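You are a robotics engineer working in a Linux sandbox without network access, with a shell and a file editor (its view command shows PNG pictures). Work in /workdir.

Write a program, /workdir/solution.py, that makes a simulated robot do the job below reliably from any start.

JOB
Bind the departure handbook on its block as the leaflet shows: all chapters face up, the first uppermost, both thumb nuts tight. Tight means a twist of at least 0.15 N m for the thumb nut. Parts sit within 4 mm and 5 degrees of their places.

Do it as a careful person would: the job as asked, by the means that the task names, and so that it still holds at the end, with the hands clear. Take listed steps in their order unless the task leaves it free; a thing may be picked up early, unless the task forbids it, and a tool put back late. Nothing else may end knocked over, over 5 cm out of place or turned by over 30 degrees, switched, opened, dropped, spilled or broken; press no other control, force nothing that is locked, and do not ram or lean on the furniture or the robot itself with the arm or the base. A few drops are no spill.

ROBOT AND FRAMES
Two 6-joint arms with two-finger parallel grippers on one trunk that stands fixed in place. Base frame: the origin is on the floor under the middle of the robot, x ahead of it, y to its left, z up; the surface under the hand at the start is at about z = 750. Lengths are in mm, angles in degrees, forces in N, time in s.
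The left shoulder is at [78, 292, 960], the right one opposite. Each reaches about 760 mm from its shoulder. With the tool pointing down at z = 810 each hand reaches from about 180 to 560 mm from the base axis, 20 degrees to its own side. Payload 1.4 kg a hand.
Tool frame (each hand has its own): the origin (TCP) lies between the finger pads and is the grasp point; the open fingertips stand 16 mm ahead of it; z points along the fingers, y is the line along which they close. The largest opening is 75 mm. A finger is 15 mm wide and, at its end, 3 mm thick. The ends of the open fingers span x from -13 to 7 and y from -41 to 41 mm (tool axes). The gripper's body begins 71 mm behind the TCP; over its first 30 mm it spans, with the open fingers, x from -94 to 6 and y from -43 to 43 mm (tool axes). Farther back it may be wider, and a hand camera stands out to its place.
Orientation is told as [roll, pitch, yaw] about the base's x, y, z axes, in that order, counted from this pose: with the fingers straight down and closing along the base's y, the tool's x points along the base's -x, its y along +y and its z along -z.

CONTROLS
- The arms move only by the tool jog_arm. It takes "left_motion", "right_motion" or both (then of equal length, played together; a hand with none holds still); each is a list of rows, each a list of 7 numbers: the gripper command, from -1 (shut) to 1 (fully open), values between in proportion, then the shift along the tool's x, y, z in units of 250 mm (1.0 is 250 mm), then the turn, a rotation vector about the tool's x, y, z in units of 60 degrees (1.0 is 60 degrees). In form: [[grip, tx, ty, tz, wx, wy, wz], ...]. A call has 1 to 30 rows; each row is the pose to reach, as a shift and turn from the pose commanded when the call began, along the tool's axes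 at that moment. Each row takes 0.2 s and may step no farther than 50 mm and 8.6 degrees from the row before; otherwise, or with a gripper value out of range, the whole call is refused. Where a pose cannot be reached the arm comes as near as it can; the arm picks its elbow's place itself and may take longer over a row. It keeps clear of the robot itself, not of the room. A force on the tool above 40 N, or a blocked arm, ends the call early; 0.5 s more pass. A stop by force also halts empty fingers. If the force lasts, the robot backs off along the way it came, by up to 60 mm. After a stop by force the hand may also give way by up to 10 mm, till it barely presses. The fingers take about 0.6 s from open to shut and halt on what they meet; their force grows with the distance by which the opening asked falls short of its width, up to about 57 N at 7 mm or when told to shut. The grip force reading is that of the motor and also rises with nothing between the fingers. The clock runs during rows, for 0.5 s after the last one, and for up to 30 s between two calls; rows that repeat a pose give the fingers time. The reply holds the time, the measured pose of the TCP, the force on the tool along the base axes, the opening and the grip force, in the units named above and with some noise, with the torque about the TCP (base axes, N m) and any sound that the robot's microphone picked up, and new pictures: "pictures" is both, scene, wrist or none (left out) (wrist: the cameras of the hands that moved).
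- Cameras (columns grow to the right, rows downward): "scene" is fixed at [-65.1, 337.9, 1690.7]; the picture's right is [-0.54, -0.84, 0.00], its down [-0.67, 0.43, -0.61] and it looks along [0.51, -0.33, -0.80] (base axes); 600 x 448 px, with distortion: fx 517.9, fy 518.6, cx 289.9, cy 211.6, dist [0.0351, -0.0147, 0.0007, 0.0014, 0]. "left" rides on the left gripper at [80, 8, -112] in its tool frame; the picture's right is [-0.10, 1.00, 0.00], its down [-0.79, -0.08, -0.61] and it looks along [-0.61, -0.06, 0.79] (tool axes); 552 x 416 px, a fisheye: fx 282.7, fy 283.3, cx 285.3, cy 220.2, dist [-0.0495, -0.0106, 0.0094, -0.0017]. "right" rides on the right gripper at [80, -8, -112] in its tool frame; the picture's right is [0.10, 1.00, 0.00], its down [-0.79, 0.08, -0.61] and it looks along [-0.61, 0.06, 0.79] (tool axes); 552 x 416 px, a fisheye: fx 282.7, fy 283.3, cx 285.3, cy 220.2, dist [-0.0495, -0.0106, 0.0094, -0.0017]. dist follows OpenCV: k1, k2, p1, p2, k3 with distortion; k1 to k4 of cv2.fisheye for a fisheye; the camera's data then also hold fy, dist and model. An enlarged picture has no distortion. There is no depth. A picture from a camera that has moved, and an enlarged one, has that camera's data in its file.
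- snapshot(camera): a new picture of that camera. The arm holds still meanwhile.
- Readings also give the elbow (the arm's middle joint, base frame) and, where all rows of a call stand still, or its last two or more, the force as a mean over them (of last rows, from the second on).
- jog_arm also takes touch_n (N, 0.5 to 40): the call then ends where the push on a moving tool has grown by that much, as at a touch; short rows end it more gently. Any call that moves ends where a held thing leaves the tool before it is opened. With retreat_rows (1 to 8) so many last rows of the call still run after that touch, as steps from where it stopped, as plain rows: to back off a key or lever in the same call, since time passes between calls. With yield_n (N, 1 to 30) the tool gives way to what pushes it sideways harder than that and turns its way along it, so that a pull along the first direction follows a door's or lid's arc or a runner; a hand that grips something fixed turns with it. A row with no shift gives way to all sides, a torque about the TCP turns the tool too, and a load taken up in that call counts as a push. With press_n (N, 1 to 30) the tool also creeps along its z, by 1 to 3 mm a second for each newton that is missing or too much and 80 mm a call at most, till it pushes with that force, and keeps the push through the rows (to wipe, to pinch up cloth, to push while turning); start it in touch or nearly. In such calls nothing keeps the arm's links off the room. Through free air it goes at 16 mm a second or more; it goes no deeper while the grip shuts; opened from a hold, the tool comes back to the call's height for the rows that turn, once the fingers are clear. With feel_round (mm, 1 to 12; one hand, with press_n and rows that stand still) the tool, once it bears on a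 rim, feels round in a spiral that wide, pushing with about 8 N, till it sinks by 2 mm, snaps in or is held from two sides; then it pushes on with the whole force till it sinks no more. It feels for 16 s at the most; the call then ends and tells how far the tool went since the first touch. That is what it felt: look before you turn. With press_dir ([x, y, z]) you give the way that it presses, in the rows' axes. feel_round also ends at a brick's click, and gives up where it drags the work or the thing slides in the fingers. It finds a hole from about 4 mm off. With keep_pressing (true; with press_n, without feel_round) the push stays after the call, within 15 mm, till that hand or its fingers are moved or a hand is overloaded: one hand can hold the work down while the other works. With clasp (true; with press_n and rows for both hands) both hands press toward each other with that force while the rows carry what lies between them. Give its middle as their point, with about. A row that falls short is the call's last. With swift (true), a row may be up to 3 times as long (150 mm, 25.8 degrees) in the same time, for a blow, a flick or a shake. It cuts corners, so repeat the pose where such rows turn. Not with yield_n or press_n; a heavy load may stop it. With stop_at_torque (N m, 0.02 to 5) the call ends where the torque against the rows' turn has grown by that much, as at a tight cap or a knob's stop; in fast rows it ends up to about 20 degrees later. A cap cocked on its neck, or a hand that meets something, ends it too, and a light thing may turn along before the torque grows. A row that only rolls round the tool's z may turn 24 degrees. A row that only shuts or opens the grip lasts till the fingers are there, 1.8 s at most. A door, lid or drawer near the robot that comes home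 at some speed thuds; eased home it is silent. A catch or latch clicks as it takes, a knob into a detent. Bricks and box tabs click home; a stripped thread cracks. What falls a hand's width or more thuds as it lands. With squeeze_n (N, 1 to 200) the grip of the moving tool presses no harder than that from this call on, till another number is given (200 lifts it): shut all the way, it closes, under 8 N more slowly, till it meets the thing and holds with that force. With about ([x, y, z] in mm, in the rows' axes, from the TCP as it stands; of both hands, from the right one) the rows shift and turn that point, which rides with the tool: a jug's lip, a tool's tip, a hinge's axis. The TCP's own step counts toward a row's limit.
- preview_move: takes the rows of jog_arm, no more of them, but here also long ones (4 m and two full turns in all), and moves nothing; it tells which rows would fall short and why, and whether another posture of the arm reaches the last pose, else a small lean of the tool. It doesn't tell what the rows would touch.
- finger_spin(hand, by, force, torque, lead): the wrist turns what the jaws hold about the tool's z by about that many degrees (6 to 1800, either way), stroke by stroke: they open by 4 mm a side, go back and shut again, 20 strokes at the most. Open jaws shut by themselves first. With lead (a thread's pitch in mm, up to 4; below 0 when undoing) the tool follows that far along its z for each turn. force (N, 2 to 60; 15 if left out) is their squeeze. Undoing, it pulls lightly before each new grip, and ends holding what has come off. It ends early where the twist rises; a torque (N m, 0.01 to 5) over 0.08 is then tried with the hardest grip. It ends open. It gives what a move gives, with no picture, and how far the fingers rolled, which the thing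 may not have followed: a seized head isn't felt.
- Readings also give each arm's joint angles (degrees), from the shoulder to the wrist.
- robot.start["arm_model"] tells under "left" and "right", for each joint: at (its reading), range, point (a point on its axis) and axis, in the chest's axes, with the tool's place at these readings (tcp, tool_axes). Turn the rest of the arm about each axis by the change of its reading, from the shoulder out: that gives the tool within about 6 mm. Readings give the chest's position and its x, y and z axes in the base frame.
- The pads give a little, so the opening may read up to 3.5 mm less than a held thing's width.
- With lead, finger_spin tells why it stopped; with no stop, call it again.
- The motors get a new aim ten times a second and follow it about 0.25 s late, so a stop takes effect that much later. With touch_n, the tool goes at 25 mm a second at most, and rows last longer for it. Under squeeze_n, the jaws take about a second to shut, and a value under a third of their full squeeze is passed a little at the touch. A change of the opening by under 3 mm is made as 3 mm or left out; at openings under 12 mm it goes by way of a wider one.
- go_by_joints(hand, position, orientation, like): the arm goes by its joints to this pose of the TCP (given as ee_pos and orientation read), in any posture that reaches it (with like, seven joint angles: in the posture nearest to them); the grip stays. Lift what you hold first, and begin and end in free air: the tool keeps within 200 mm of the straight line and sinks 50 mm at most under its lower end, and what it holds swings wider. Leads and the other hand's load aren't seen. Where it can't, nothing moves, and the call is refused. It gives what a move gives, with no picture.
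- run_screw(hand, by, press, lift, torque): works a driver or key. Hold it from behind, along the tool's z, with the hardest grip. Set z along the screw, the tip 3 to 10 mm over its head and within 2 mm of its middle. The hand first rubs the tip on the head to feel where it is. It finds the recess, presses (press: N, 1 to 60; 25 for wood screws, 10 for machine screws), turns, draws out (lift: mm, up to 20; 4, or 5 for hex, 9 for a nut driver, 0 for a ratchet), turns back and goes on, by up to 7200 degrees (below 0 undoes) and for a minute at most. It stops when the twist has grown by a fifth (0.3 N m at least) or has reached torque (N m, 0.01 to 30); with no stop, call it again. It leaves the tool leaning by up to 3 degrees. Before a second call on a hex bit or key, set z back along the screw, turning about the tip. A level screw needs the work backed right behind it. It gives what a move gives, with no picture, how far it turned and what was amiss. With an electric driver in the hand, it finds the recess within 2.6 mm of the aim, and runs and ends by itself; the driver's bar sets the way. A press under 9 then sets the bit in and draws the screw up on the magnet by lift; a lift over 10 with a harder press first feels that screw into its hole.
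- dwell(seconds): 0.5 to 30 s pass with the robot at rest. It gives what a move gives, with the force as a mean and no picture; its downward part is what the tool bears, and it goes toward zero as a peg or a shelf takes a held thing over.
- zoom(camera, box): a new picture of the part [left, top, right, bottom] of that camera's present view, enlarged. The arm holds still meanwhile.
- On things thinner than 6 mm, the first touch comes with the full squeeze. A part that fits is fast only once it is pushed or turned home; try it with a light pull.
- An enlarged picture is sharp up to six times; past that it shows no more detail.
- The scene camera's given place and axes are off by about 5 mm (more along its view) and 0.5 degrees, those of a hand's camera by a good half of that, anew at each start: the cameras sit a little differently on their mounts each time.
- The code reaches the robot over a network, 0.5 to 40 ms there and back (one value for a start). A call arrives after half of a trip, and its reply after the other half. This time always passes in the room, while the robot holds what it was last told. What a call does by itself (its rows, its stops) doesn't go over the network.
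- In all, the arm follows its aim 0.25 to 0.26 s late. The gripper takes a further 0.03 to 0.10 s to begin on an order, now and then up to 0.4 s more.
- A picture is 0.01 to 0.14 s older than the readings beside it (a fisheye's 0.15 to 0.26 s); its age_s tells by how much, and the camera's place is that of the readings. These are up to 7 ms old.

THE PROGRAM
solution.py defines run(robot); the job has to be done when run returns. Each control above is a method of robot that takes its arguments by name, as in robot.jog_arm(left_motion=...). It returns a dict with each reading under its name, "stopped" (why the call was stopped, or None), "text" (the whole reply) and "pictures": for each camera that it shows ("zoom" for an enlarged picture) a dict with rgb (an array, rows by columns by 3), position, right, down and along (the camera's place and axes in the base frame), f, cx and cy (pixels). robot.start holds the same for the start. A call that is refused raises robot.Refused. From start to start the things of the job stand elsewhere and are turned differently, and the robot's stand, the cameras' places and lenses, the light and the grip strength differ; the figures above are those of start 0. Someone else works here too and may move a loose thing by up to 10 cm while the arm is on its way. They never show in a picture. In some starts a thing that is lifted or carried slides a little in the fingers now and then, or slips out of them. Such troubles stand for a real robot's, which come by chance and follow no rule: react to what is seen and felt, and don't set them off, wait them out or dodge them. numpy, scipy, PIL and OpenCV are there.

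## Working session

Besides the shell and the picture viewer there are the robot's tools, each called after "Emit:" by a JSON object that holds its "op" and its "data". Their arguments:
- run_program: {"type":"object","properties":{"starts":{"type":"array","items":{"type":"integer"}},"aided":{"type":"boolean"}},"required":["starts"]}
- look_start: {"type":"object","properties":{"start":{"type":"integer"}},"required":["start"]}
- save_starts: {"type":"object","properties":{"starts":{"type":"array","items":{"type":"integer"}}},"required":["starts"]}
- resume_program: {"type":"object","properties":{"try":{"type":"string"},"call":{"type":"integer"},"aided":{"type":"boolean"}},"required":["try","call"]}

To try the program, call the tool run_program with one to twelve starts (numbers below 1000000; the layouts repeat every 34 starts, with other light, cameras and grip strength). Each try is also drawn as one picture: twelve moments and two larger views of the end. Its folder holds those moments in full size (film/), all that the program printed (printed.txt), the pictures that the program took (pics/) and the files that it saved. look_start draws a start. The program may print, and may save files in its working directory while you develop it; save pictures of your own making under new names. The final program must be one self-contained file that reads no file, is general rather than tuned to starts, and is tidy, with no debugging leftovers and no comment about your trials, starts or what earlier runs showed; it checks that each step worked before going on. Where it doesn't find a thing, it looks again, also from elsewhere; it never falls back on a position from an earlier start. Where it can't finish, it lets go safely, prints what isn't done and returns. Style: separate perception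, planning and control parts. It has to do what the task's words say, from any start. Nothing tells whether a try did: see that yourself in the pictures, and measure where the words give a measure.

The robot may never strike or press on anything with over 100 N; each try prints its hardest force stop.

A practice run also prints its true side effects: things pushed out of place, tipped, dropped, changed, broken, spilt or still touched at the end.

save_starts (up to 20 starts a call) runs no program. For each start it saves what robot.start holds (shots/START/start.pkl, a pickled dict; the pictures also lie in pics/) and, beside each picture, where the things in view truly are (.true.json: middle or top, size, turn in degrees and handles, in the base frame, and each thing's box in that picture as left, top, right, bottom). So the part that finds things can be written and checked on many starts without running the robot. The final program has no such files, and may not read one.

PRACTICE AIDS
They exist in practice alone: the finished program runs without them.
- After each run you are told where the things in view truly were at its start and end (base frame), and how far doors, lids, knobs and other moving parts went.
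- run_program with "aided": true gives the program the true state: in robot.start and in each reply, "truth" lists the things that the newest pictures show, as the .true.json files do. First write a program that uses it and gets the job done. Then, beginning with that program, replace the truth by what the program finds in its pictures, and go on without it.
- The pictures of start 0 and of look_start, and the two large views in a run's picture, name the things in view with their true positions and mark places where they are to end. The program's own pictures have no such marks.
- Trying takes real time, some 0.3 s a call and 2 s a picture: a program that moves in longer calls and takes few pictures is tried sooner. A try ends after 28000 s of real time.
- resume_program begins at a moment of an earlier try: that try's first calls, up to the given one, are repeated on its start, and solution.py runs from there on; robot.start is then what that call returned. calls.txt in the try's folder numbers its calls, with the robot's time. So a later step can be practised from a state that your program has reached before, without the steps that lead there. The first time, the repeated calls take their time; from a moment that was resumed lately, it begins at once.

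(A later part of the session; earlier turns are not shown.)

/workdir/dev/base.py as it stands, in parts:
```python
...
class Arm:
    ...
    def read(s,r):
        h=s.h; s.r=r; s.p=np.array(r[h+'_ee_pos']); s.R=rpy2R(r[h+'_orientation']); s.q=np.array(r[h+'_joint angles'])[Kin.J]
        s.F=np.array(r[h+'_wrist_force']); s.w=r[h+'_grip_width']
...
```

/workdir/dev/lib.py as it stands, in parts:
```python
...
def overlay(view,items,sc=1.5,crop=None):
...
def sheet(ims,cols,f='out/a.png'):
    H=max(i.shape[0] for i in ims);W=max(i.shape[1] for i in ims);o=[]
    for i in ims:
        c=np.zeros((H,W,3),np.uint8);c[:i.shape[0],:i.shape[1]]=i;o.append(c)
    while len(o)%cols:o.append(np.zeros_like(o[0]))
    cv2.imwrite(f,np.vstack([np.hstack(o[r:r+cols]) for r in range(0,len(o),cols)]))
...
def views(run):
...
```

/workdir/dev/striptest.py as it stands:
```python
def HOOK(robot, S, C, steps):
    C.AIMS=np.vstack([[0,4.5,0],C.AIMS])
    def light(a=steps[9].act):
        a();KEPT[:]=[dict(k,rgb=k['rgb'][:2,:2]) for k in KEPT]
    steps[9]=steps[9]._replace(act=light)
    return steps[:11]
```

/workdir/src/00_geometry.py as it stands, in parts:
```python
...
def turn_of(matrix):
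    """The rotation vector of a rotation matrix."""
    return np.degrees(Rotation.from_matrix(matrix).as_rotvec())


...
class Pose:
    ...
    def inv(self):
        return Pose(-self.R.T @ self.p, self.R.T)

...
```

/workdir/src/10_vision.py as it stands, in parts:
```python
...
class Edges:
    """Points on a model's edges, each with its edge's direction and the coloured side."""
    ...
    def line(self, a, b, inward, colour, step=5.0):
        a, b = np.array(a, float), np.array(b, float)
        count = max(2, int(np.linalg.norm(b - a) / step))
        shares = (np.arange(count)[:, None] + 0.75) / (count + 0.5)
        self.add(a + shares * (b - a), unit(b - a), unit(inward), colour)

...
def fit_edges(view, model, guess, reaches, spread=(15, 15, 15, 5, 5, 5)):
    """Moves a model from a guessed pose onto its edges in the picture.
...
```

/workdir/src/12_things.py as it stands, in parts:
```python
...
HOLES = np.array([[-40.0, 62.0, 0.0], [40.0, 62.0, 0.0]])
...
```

```bash
cd /workdir; ls -la runs/039*/views.pkl | awk '{print $5}' | tr '\n' ' '; python3 dev/t42.py 039; python3 - <<'E'
import re,glob
for d in sorted(glob.glob('runs/039_*')):
    o='';st=None
    for l in open(d+'/log.txt'):
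        n=re.findall(r'-?\d+\.?\d*',l)
        if re.match(r'ease \d',l):o+=' e'+n[3]
        if l.startswith('DOWN'):o+=' (%.1f,%.1f,%.1f)'%tuple(map(float,n[3:6]))
        if l.startswith('strip lies'):o+=' lies(%s,%s,%s)'%tuple(n[:3])
    print(d[14:],o)
E
```

```text
13903468 15983239 12531876 13241656 18064007 12539374 14629704 14616204 039 102 L 0 dips 8 pitch 8 ok at [-0.6 -1.  -6.2] sd [0.4 0.2] half 0 
039 115 L 13 dips 8 pitch 8 ok at [-1.  -1.1 -8.3] sd [0.3 0.3] half 0 
039 127 L 25 dips 8 pitch 8 ok at [-1.1 -1.2 -6.5] sd [0.3 0.2] half 2 
039 37  L 3 dips 8 pitch 9 ok at [-0.7 -1.3 -7.2] sd [0.4 0.1] half 0 
039 43  L 9 dips 8 pitch 8 ok at [-0.5 -0.9 -9. ] sd [0.5 0.5] half 0 
039 51  L 17 dips 8 pitch 8 ok at [-0.8 -1.2 -8.2] sd [0.4 0.2] half 0 
039 58  L 24 dips 9 pitch 9 ok at [-0.9 -1.4 -7.3] sd [0.3 0.1] half 2 rim z -0.8
039 64  L 30 dips 8 pitch 9 ok at [-0.4 -1.3 -5.9] sd [0.4 0.1] half 2 
64 0.890625
102  (0.9,4.2,1.5) (-1.2,-0.8,-7.6) lies(-1.6,-2.2,2.3)
115  (1.8,3.7,2.2) (-2.0,-1.2,-5.3) lies(-1.6,-0.6,2.7)
127  e-7.8 e-12.6 (0.3,4.4,0.0) (-0.2,-0.4,-6.5) lies(-1.5,0.,1.9)
37  (0.7,4.3,0.6) (-1.5,-0.4,-9.3) lies(0.3,0.5,2.2)
43  (0.5,3.7,0.8) (-0.8,0.7,-5.7) lies(0.4,0.8,1.8)
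51  (0.4,3.8,0.0) (-1.2,-0.5,-5.8) lies(-0.2,-1.3,2.4)
58  e-7.3 e-5.6 (0.2,4.7,0.9) (-1.8,-0.4,-7.6) lies(-0.5,-0.1,3.5)
64  e-8.1 e-9. (0.2,3.8,1.8) (-0.3,-0.1,-7.1) lies(-1.9,-0.2,2.6)
```

```bash
cd /workdir && cat > dev/t43.py <<'E'
exec(open('/workdir/dev/lib.py').read())
import re,os
DD=[]
for d in sorted(glob.glob('runs/039_*')):
    V=[v for v in views(os.path.basename(d)) if v.rgb.shape[0]>9]
    z=[v for v in V if v.model is None and 'S' in v.n]
    h=[float(re.findall(r'-?\d+\.?\d*',l)[5]) for l in open(d+'/log.txt') if l.startswith('DOWN')][0]
    DD.append((z,h))
def model(w,hr,arc):
    def m(eye):
        e=Edges();H=np.array([95,w,2.])
        for side in(-1,1):e.line(H*(-1,side,1),H*(1,side,1),-side*Y,'grey',4.0)
        for hole in HOLES*X:
            near=np.degrees(np.arctan2(*(eye-hole)[1::-1]));e.arc(hole+2*Z,hr,near+arc,1,'grey')
        return e
    return m
if __name__=='__main__':
  for w,hr,arc in [(9,3.5,np.arange(-60,61,15)),(9.1,3.5,np.arange(-60,61,15)),(9.1,3.4,np.arange(-90,91,10)),(9.0,3.5,np.arange(-90,91,10))]:
    o=[]
    for z,h in DD:
        v=z[0];p=v.n['S'];q,s=fit_edges(v,model(w,hr,arc),p,(6,3,3),(3,2,3,.5,1.5,2))
        o.append([*(p.inv@q).p+(0,0,h),s,turn_of(q.R)[1]])
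    o=np.array(o);print(w,hr,len(arc),o[:,2],o.mean(0),o.std(0))
  sheet([overlay(DD[k][0][0],[(strip_model,DD[k][0][0].n['S'])],1.1) for k in (1,2,7,4)],4)
E
python3 dev/t43.py
```

```text
9 3.5 9 [ 1.48  2.16 -0.08  0.62  0.79  0.02  0.94  1.89] [ 0.   -0.    0.98  0.95  0.04] [0.03 0.01 0.76 0.07 0.4 ]
9.1 3.5 9 [ 0.71  1.4  -0.74 -0.26 -0.04 -0.78  0.05  1.18] [ 0.56 -0.03  0.19  0.95 -0.5 ] [0.05 0.01 0.78 0.06 0.4 ]
9.1 3.4 19 [ 0.69  1.38 -0.38 -0.21 -0.04 -0.78  0.05  1.07] [ 0.41 -0.03  0.22  0.95 -0.49] [0.1  0.02 0.7  0.04 0.4 ]
9.0 3.5 19 [ 1.46  2.15 -0.13  0.63  0.76 -0.07  0.89  0.95] [ 0.1  -0.03  0.83  0.94 -0.06] [0.19 0.05 0.7  0.04 0.46]
```

View /workdir/out/a.png

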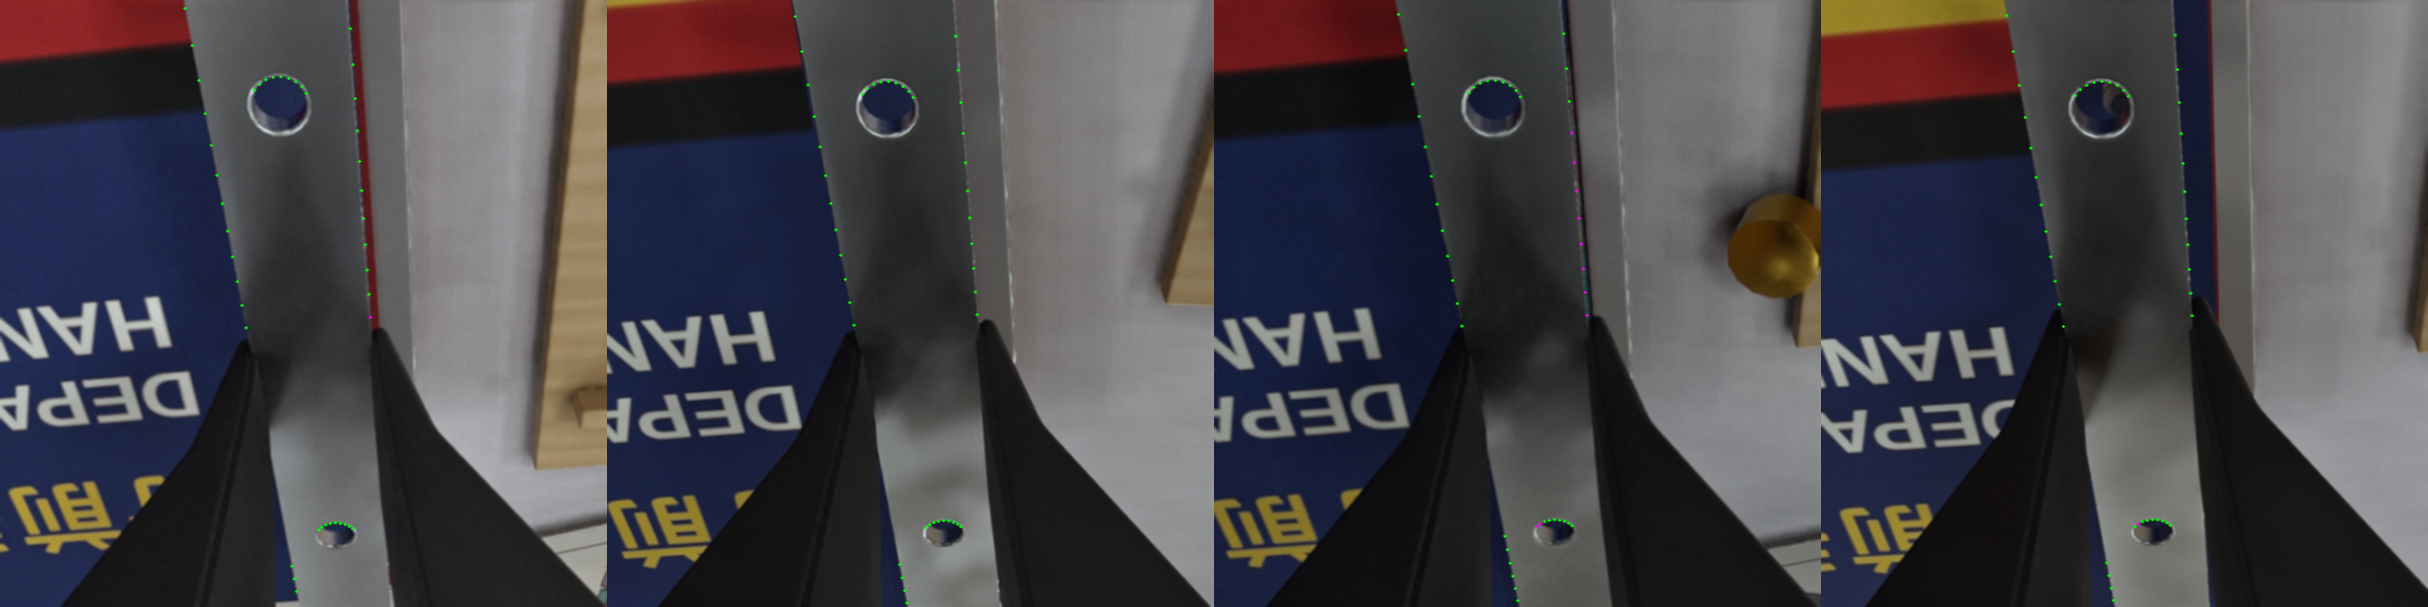

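```bash
cd /workdir && ls && wc -l src/*.py && cat build.sh && grep -n "strip_model" -r src | head
```

```text
__pycache__
build.sh
dev
out
pics
runs
shots
solution.py
src
src_038
src_ctx3
src_ctx4
src_ctx5
src_ctx6
start0
  153 src/00_geometry.py
  271 src/10_vision.py
  303 src/12_things.py
  131 src/14_fasteners.py
   98 src/20_planning.py
  168 src/22_planning.py
  258 src/30_control.py
  256 src/34_stack.py
  369 src/38_clamp.py
   56 src/40_job.py
 2063 total
#!/bin/bash
# build.sh final | build.sh [extra dev files]
cd /workdir
if [ "$1" = final ]; then cat src/*.py | grep -v '#DBG$' > solution.py
else cat src/*.py dev/dbg.py "$@" > solution.py; fi
python3 -m py_compile solution.py && wc -l solution.py
src/38_clamp.py:160:        strip, support = fit_edges(view, strip_model, strip, (16, 10, 6, 3), (3, 2, 3, 0.5, 1.5, 2))
src/14_fasteners.py:46:def strip_model(eye):
src/14_fasteners.py:65:    return best_of(fit_edges(view, strip_model, start, (16, 10, 6, 3), (4, 4, 3, 0.5, 1.5, 2))
```

```bash
cd /workdir && cat src/00_geometry.py src/10_vision.py
```

```text
"""Binds the departure handbook: chapters, front cover, clamping strip and two thumb nuts.

Lengths are in mm and angles in degrees. The arms' readings are several degrees off, so each
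hand measures its work with a camera and moves by the difference that it sees.
"""
import collections
import contextlib
import copy
import itertools
from functools import partial

import cv2
import numpy as np
from scipy.optimize import linear_sum_assignment
from scipy.spatial import ConvexHull
from scipy.spatial.transform import Rotation

# ======================================================================================
# Geometry
# ======================================================================================

X, Y, Z = np.eye(3)


def unit(v):
    v = np.asarray(v, float)
    return v / (np.linalg.norm(v, axis=-1, keepdims=True) + 1e-12)


def turn(*vector):
    """The rotation matrix of a rotation vector."""
    return cv2.Rodrigues(np.radians(np.array(vector, float)))[0]


def turn_of(matrix):
    """The rotation vector of a rotation matrix."""
    return np.degrees(Rotation.from_matrix(matrix).as_rotvec())


def angle_between(a, b):
    return float(np.degrees(np.arccos(np.clip(unit(a) @ unit(b), -1, 1))))


def turn_onto(a, b):
    """The shortest rotation that takes direction a to direction b."""
    return turn(*(unit(np.cross(a, b)) * angle_between(a, b)))


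class Pose:
    """A frame: its origin p and its axes, the columns of R."""

    def __init__(self, p=(0, 0, 0), R=None):
        self.p = np.array(p, float)
        self.R = np.eye(3) if R is None else np.array(R, float)

    def __matmul__(self, other):
        if isinstance(other, Pose):
            return Pose(self.p + self.R @ other.p, self.R @ other.R)
        return np.asarray(other, float) @ self.R.T + self.p

    @property
    def inv(self):
        return Pose(-self.R.T @ self.p, self.R.T)

    @property
    def axis(self):
        return self.R[:, 2]

    @property
    def yaw(self):
        return float(np.degrees(np.arctan2(self.R[1, 0], self.R[0, 0])))

    def shifted(self, shift):
        return Pose(self.p + shift, self.R)

    def way_to(self, other):
        """The shift and the rotation vector that lead to another pose."""
        return other.p - self.p, turn_of(other.R @ self.R.T)

    def toward(self, other, share):
        shift, rotation = self.way_to(other)
        return Pose(self.p + share * shift, turn(*(share * rotation)) @ self.R)

    def sits_at(self, place):
        """Whether it is within 4 mm and 5 degrees of a place."""
        return bool((np.linalg.norm(self.way_to(place), axis=1) < (4, 5)).all())


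def tilt_of(pose):
    """How far a frame's z axis is from the vertical, up or down."""
    return 90 - abs(angle_between(pose.axis, Z) - 90)


TOOL_DOWN = np.diag([-1.0, 1.0, -1.0])


def tool_pose(reply, hand):
    angles = Rotation.from_euler("xyz", reply[hand + "_orientation"], degrees=True)
    return Pose(reply[hand + "_ee_pos"], angles.as_matrix() @ TOOL_DOWN)


SHOULDER, ELBOW, WRIST, ROLL = 1, 2, 3, 5


class Chain:
    """Forward and inverse kinematics of one arm."""

    JOINTS = [0, 1, 3, 4, 5, 6]
    WEIGHT = np.array([1, 1, 1, 3, 3, 3.0])

    def __init__(self, start, hand):
        model = start["arm_model"][hand]
        chest = Pose(start["chest position"], np.array(start["chest axes"]).T)
        self.home = np.array(model["at"])[self.JOINTS]
        self.low, self.high = np.array(model["range"])[self.JOINTS].T
        self.points = chest @ np.array(model["point"])[self.JOINTS]
        self.axes = unit(np.array(model["axis"])[self.JOINTS] @ chest.R.T)
        axes = Rotation.from_matrix(chest.R @ np.array(model["tool_axes"]).T).as_matrix()
        self.tool = Pose(chest @ model["tcp"], axes)

    def links(self, q):
        """The tool's pose, and a point on each joint's axis with that axis."""
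        frame, points, axes = Pose(), [], []
        for point, axis, angle in zip(self.points, self.axes, q - self.home):
            points.append(frame @ point)
            axes.append(frame.R @ axis)
            R = turn(*(axis * angle))
            frame = frame @ Pose(point - R @ point, R)
        return frame @ self.tool, np.array(points), np.array(axes)

    def pose(self, q):
        return self.links(q)[0]

    def solve(self, pose, near):
        """The joint angles for a tool pose, and by how much they miss it."""
        q = np.array(near, float)
        for _ in range(40):
            tool, points, axes = self.links(q)
            error = np.concatenate(tool.way_to(pose)) * self.WEIGHT
            if np.abs(error).max() < 2e-3:
                break
            J = np.hstack([np.radians(np.cross(axes, tool.p - points)), axes]).T
            J = J * self.WEIGHT[:, None]
            step = np.linalg.solve(J.T @ J + 0.02 * np.eye(6), J.T @ error)
            step *= min(1.0, 15 / (np.abs(step).max() + 1e-9))
            q = np.clip(q + step, self.low, self.high)
        return q, float(np.linalg.norm(error))

    def room(self, q):
        """How far the joints are from their ends; a stretched elbow counts as an end."""
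        return float(min((q - self.low).min(), (self.high - q).min(), (q[ELBOW] - 14) / 3))


# ======================================================================================
# Perception: pictures, colours, and models fitted to edges
# ======================================================================================

# Hue, its tolerance, and the least and most saturation, in log-opponent colour.
HUES = {
    "red": (31, 13, 0.45, 9), "pink": (19, 18, 0.13, 0.62), "orange": (62, 13, 0.5, 9),
    "yellow": (84, 11, 0.45, 9), "green": (158, 24, 0.2, 9), "teal": (208, 18, 0.2, 9),
    "navy": (255, 17, 0.2, 9), "purple": (294, 22, 0.22, 9), "wood": (72, 18, 0.2, 0.68),
    "brass": (68, 36, 0.42, 9), "grey": (0, 999, -1, 0.15),
}


def tone(rgb):
    """The hue, saturation and brightness of white-balanced pixels."""
    r, g, b = np.moveaxis(np.log(rgb + 6.0), -1, 0)
    u, v = (r - g) / 2 ** 0.5, (r + g - 2 * b) / 6 ** 0.5
    return np.degrees(np.arctan2(v, u)), np.hypot(u, v), (r + g + b) / 3


def likeness(rgb, colour):
    """How well pixels match a named colour, from 0 to 1."""
    hue, saturation, brightness = tone(rgb)
    if colour == "black":
        return np.clip((4.45 - brightness) / 0.3, 0, 1) * np.clip(3 - saturation / 0.13, 0, 1)
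    middle, tolerance, least, most = HUES[colour]
    off = (hue - middle + 180) % 360 - 180
    return (np.clip(2 - 1.5 * np.abs(off) / tolerance, 0, 1)
            * np.clip(0.5 + (saturation - least) / 0.14, 0, 1)
            * np.clip(0.5 + (most - saturation) / 0.14, 0, 1))


class Solid:
    """A convex body that may hide things from a camera."""

    def __init__(self, corners):
        self.faces = np.unique(ConvexHull(corners).equations.round(5), axis=0)

    def hides(self, eye, points):
        start = self.faces[:, :3] @ eye + self.faces[:, 3]
        rate = (points - eye) @ self.faces[:, :3].T + 1e-9
        cross = -start / rate
        enter = np.where(rate < 0, cross, 0).max(1)
        leave = np.where(rate > 0, cross, 1).min(1)
        return np.maximum(enter, 0) < np.minimum(leave, 1) - 1e-4


def box_corners(low, high):
    return np.array(list(itertools.product(*zip(low, high))), float)


def hand_parts(width):
    """The corners of the gripper's fingers and body, a little enlarged (tool axes)."""
    finger = np.array([[8, -1, 19], [-14, -1, 19], [8, 5, 19], [-14, 5, 19], [8, -1, -75],
                       [8, 31, -55], [8, 31, -75], [-94, -1, -60], [-94, 25, -60]])
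    fingers = [(finger + Y * width / 2) * [1, side, 1] for side in (-1, 1)]
    return fingers + [box_corners([-94, -56, -140], [8, 56, -62])]


class View:
    """A picture with its camera's pose and lens, and what stands in its way."""

    def __init__(self, picture, correction=Pose(), balance=(1, 1, 1), solids=()):
        rgb = np.asarray(picture["rgb"], np.float32) * np.float32(balance)
        self.rgb = cv2.GaussianBlur(rgb, (0, 0), 0.7)
        axes = Rotation.from_matrix(np.c_[picture["right"], picture["down"], picture["along"]])
        self.pose = correction @ Pose(picture["position"], axes.as_matrix())
        self.focal = np.array([picture["f"], picture.get("fy", picture["f"])])
        self.model, self.dist = picture.get("model"), picture.get("dist")
        self.centre = np.array([picture["cx"], picture["cy"]]) - (0.5 if self.model else 0.0)
        self.solids = list(solids)

    def behind(self, boxes):
        """The same view, with boxes (frame, low, high) in its way as well."""
        view = copy.copy(self)
        view.solids = self.solids + [Solid(frame @ box_corners(*box)) for frame, *box in boxes]
        return view

    def project(self, points):
        local = self.pose.inv @ np.reshape(points, (-1, 3))
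        if self.model == "fisheye":
            radius = np.hypot(local[:, 0], local[:, 1]) + 1e-9
            angle = np.arctan2(radius, local[:, 2])
            bent = angle * np.polyval(np.r_[self.dist[::-1], 1], np.minimum(angle, 1.5) ** 2)
            flat = local[:, :2] * (bent / radius)[:, None]
        else:
            flat = local[:, :2] / np.maximum(local[:, 2:], 1e-3)
            if self.model:
                square = np.minimum((flat ** 2).sum(1, keepdims=True), 1)
                flat = flat * (1 + self.dist[0] * square + self.dist[1] * square ** 2)
        return flat * self.focal + self.centre

    def sees(self, points):
        points = np.reshape(points, (-1, 3))
        pixels = self.project(points)
        seen = ((pixels > 3) & (pixels < np.array(self.rgb.shape[1::-1]) - 4)).all(1)
        if self.model == "fisheye":
            seen &= np.linalg.norm((pixels - self.centre) / self.focal, axis=1) < 0.98
        for solid in self.solids:
            seen[seen] = ~solid.hides(self.pose.p, points[seen])
        return seen

    def at(self, pixels):
        """The colours at an array of pixel positions."""
        grid = np.clip(pixels, -9, 9999).astype(np.float32).reshape(len(pixels), -1, 2)
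        rgb = cv2.remap(self.rgb, grid, None, cv2.INTER_LINEAR, borderMode=cv2.BORDER_REPLICATE)
        return rgb.reshape(*pixels.shape[:-1], 3)

    def colours(self, points):
        """The colours at an array of points in space."""
        return self.at(self.project(points).reshape(*points.shape[:-1], 2))

    def share(self, points, colour):
        """How much of the visible ones of these points has the colour."""
        points = points[self.sees(points)]
        return float(likeness(self.colours(points), colour).mean()) if len(points) else 0.0


def grid_points(low, high, z, step):
    xs, ys = (np.arange(a, b + 1e-6, step) for a, b in zip(low, high))
    return np.stack(np.meshgrid(xs, ys, [z], indexing="ij"), -1)[:, :, 0]


def patch(low, high, step=4.0, z=0.0):
    return grid_points(low, high, z, step).reshape(-1, 3)


def search_plane(view, pattern, frame, extent, yaws, step=3.0, count=1):
    """Finds where a pattern of (points, colour, weight) lies best in a frame's xy plane.

    Returns (pose, score) for the best places; a perfect and wholly visible match scores 1.
    """
    reach = int(max(np.linalg.norm(points, axis=1).max() for points, _, _ in pattern) / step) + 2
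    half = (np.ceil(np.divide(extent, step)) + reach) * step
    grid = frame @ grid_points(-half, half, 0, step)
    seen = view.sees(grid).reshape(grid.shape[:2])
    rgb = view.colours(grid)
    maps = {colour: np.float32((2 * likeness(rgb, colour) - 1) * seen) for _, colour, _ in pattern}
    maps = {colour: cv2.GaussianBlur(sharp, (0, 0), 0.6) for colour, sharp in maps.items()}
    scores = np.zeros((len(yaws), *seen.shape), np.float32)
    for score, yaw in zip(scores, yaws):
        kernels = {colour: np.zeros((2 * reach + 1,) * 2, np.float32) for colour in maps}
        for points, colour, weight in pattern:
            cells = np.round(points @ turn(0, 0, yaw).T / step).astype(int)[:, :2] + reach
            np.add.at(kernels[colour], tuple(cells.T), weight / len(points))
        for colour, kernel in kernels.items():
            score += cv2.filter2D(maps[colour], -1, kernel, borderType=cv2.BORDER_CONSTANT)
    scores = scores[:, reach:-reach, reach:-reach] / sum(abs(weight) for _, _, weight in pattern)
    grid, places = grid[reach:-reach, reach:-reach], []
    for _ in range(count):
        k, i, j = np.unravel_index(scores.argmax(), scores.shape)
        places.append((Pose(grid[i, j], frame.R @ turn(0, 0, yaws[k])), float(scores[k, i, j])))
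        scores[:, np.linalg.norm(grid - grid[i, j], axis=2) < 22] = -1
    return places


def best_of(findings):
    """The best one of several (pose, score)."""
    return max(findings, key=lambda finding: finding[1])


class Edges:
    """Points on a model's edges, each with its edge's direction and the coloured side."""

    def __init__(self):
        self.rows = np.zeros((0, 3, 3))
        self.colours = np.zeros(0, "U12")
        self.solids = []

    def add(self, points, along, inward, colour):
        self.rows = np.vstack([self.rows, np.stack(np.broadcast_arrays(points, along, inward), 1)])
        self.colours = np.r_[self.colours, [colour] * len(points)]

    def include(self, other, pose):
        points, along, inward = other.rows.transpose(1, 0, 2)
        moved = np.stack([pose @ points, along @ pose.R.T, inward @ pose.R.T], 1)
        self.rows = np.vstack([self.rows, moved])
        self.colours = np.r_[self.colours, other.colours]

    def keep(self, chosen):
        self.rows, self.colours = self.rows[chosen], self.colours[chosen]

    def line(self, a, b, inward, colour, step=5.0):
        a, b = np.array(a, float), np.array(b, float)
        count = max(2, int(np.linalg.norm(b - a) / step))
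        shares = (np.arange(count)[:, None] + 0.75) / (count + 0.5)
        self.add(a + shares * (b - a), unit(b - a), unit(inward), colour)

    def arc(self, centre, radius, angles, side, colour):
        """A level arc; side is 1 where the colour lies outside it and -1 where inside."""
        angles = np.radians(angles)
        outward = np.c_[np.cos(angles), np.sin(angles), 0 * angles]
        self.add(centre + radius * outward, np.cross(Z, outward), side * outward, colour)

    def outline(self, low, high, eye, colour, step=5.0):
        """The silhouette of a box as seen from the eye."""
        bounds = np.array([low, high], float)
        facing = np.array([eye < bounds[0], eye > bounds[1]])
        for k, (i, j) in enumerate([(1, 2), (2, 0), (0, 1)]):
            for m, n in itertools.product((0, 1), repeat=2):
                if facing[m, i] != facing[n, j]:
                    ends, inward = bounds.copy(), np.zeros(3)
                    ends[:, i], ends[:, j] = bounds[m, i], bounds[n, j]
                    inward[i], inward[j] = 1 - 2 * m, 1 - 2 * n
                    self.line(*ends, inward, colour, step)


def match_edges(view, edges, pose, reach):
    """Looks across each visible edge, up to reach pixels, for the end of its colour.

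    Returns the model's points, the pixels found, the outward normals and the matches' strengths.
    """
    seen = view.sees(pose @ edges.rows[:, 0])
    for solid in edges.solids:
        seen[seen] = ~solid.hides(pose.inv @ view.pose.p, edges.rows[seen, 0])
    if not seen.any():
        return np.zeros((0, 3)), np.zeros((0, 2)), np.zeros((0, 2)), np.zeros(0)
    (points, along, inward), colours = edges.rows[seen].transpose(1, 0, 2), edges.colours[seen]
    pixels = view.project(pose @ points)
    normals = unit(view.project(pose @ (points + 0.1 * along)) - pixels)[:, ::-1] * [1, -1]
    inside = view.project(pose @ (points + 0.1 * inward)) - pixels
    normals *= np.where((normals * inside).sum(1, keepdims=True) > 0, -1, 1)
    offsets = np.arange(-reach - 3, reach + 3.1, 0.5)
    rgb = view.at(pixels[:, None] + offsets[None, :, None] * normals[:, None])
    like = np.zeros(rgb.shape[:2])
    for colour in set(colours) - {"any"}:
        like[colours == colour] = likeness(rgb[colours == colour], colour)
    shifted = [np.s_[:, 6 + k:len(offsets) - 6 + k] for k in range(-6, 7)]
    ending = (np.mean([like[s] for s in shifted[1:5]], 0)
              * (1 - 0.8 * np.mean([like[s] for s in shifted[9:]], 0)))
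    change = np.linalg.norm(rgb[shifted[8]] - rgb[shifted[4]], axis=2)
    ending[colours == "any"] = (change / (change + 12))[colours == "any"]
    peak = (change >= np.roll(change, 1, 1)) & (change >= np.roll(change, -1, 1))
    peak[:, [0, -1]] = False
    strength = peak * ending * change / (change + 8)
    best = np.clip((strength * (1 - 0.3 * (offsets[6:-6] / reach) ** 2)).argmax(1), 1, None)
    rows = np.arange(len(best))
    a, b, c = (change[rows, best + k] for k in (-1, 0, 1))
    found = offsets[6 + best] + 0.25 * np.clip((c - a) / (2 * b - a - c + 1e-6), -1, 1)
    return points, pixels + found[:, None] * normals, normals, strength[rows, best]


def fit_edges(view, model, guess, reaches, spread=(15, 15, 15, 5, 5, 5)):
    """Moves a model from a guessed pose onto its edges in the picture.

    model(eye) gives the edges in the model's frame, and spread how far the guess may be off along
    and about the model's axes. Returns the pose and the share of the edges that bear it out.
    """
    spread, state = np.array(spread, float), np.zeros(6)

    def posed(x):
        return guess @ Pose(x[:3] * spread[:3], turn(*(x[3:] * spread[3:])))

    for reach in reaches:
        pose = posed(state)
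        edges = model(pose.inv @ view.pose.p)
        points, found, normals, strength = match_edges(view, edges, pose, reach)
        if (strength > 0.15).sum() < 8:
            return guess, 0.0

        def misses(x):
            return ((view.project(posed(x) @ points) - found) * normals).sum(1)

        for scale in np.array([1, 0.7, 0.5, 0.35, 0.25]) * max(reach, 3) * 0.8:
            miss = misses(state)
            J = np.array([(misses(state + 0.01 * e) - miss) / 0.01 for e in np.eye(6)]).T
            weight = (strength > 0.15) * strength / scale ** 2 / (1 + (miss / scale) ** 2) ** 2
            state -= np.linalg.solve(J.T * weight @ J + np.eye(6), J.T @ (weight * miss) + state)
    return posed(state), float(((np.abs(misses(state)) < 1.5) & (strength > 0.15)).mean())
```

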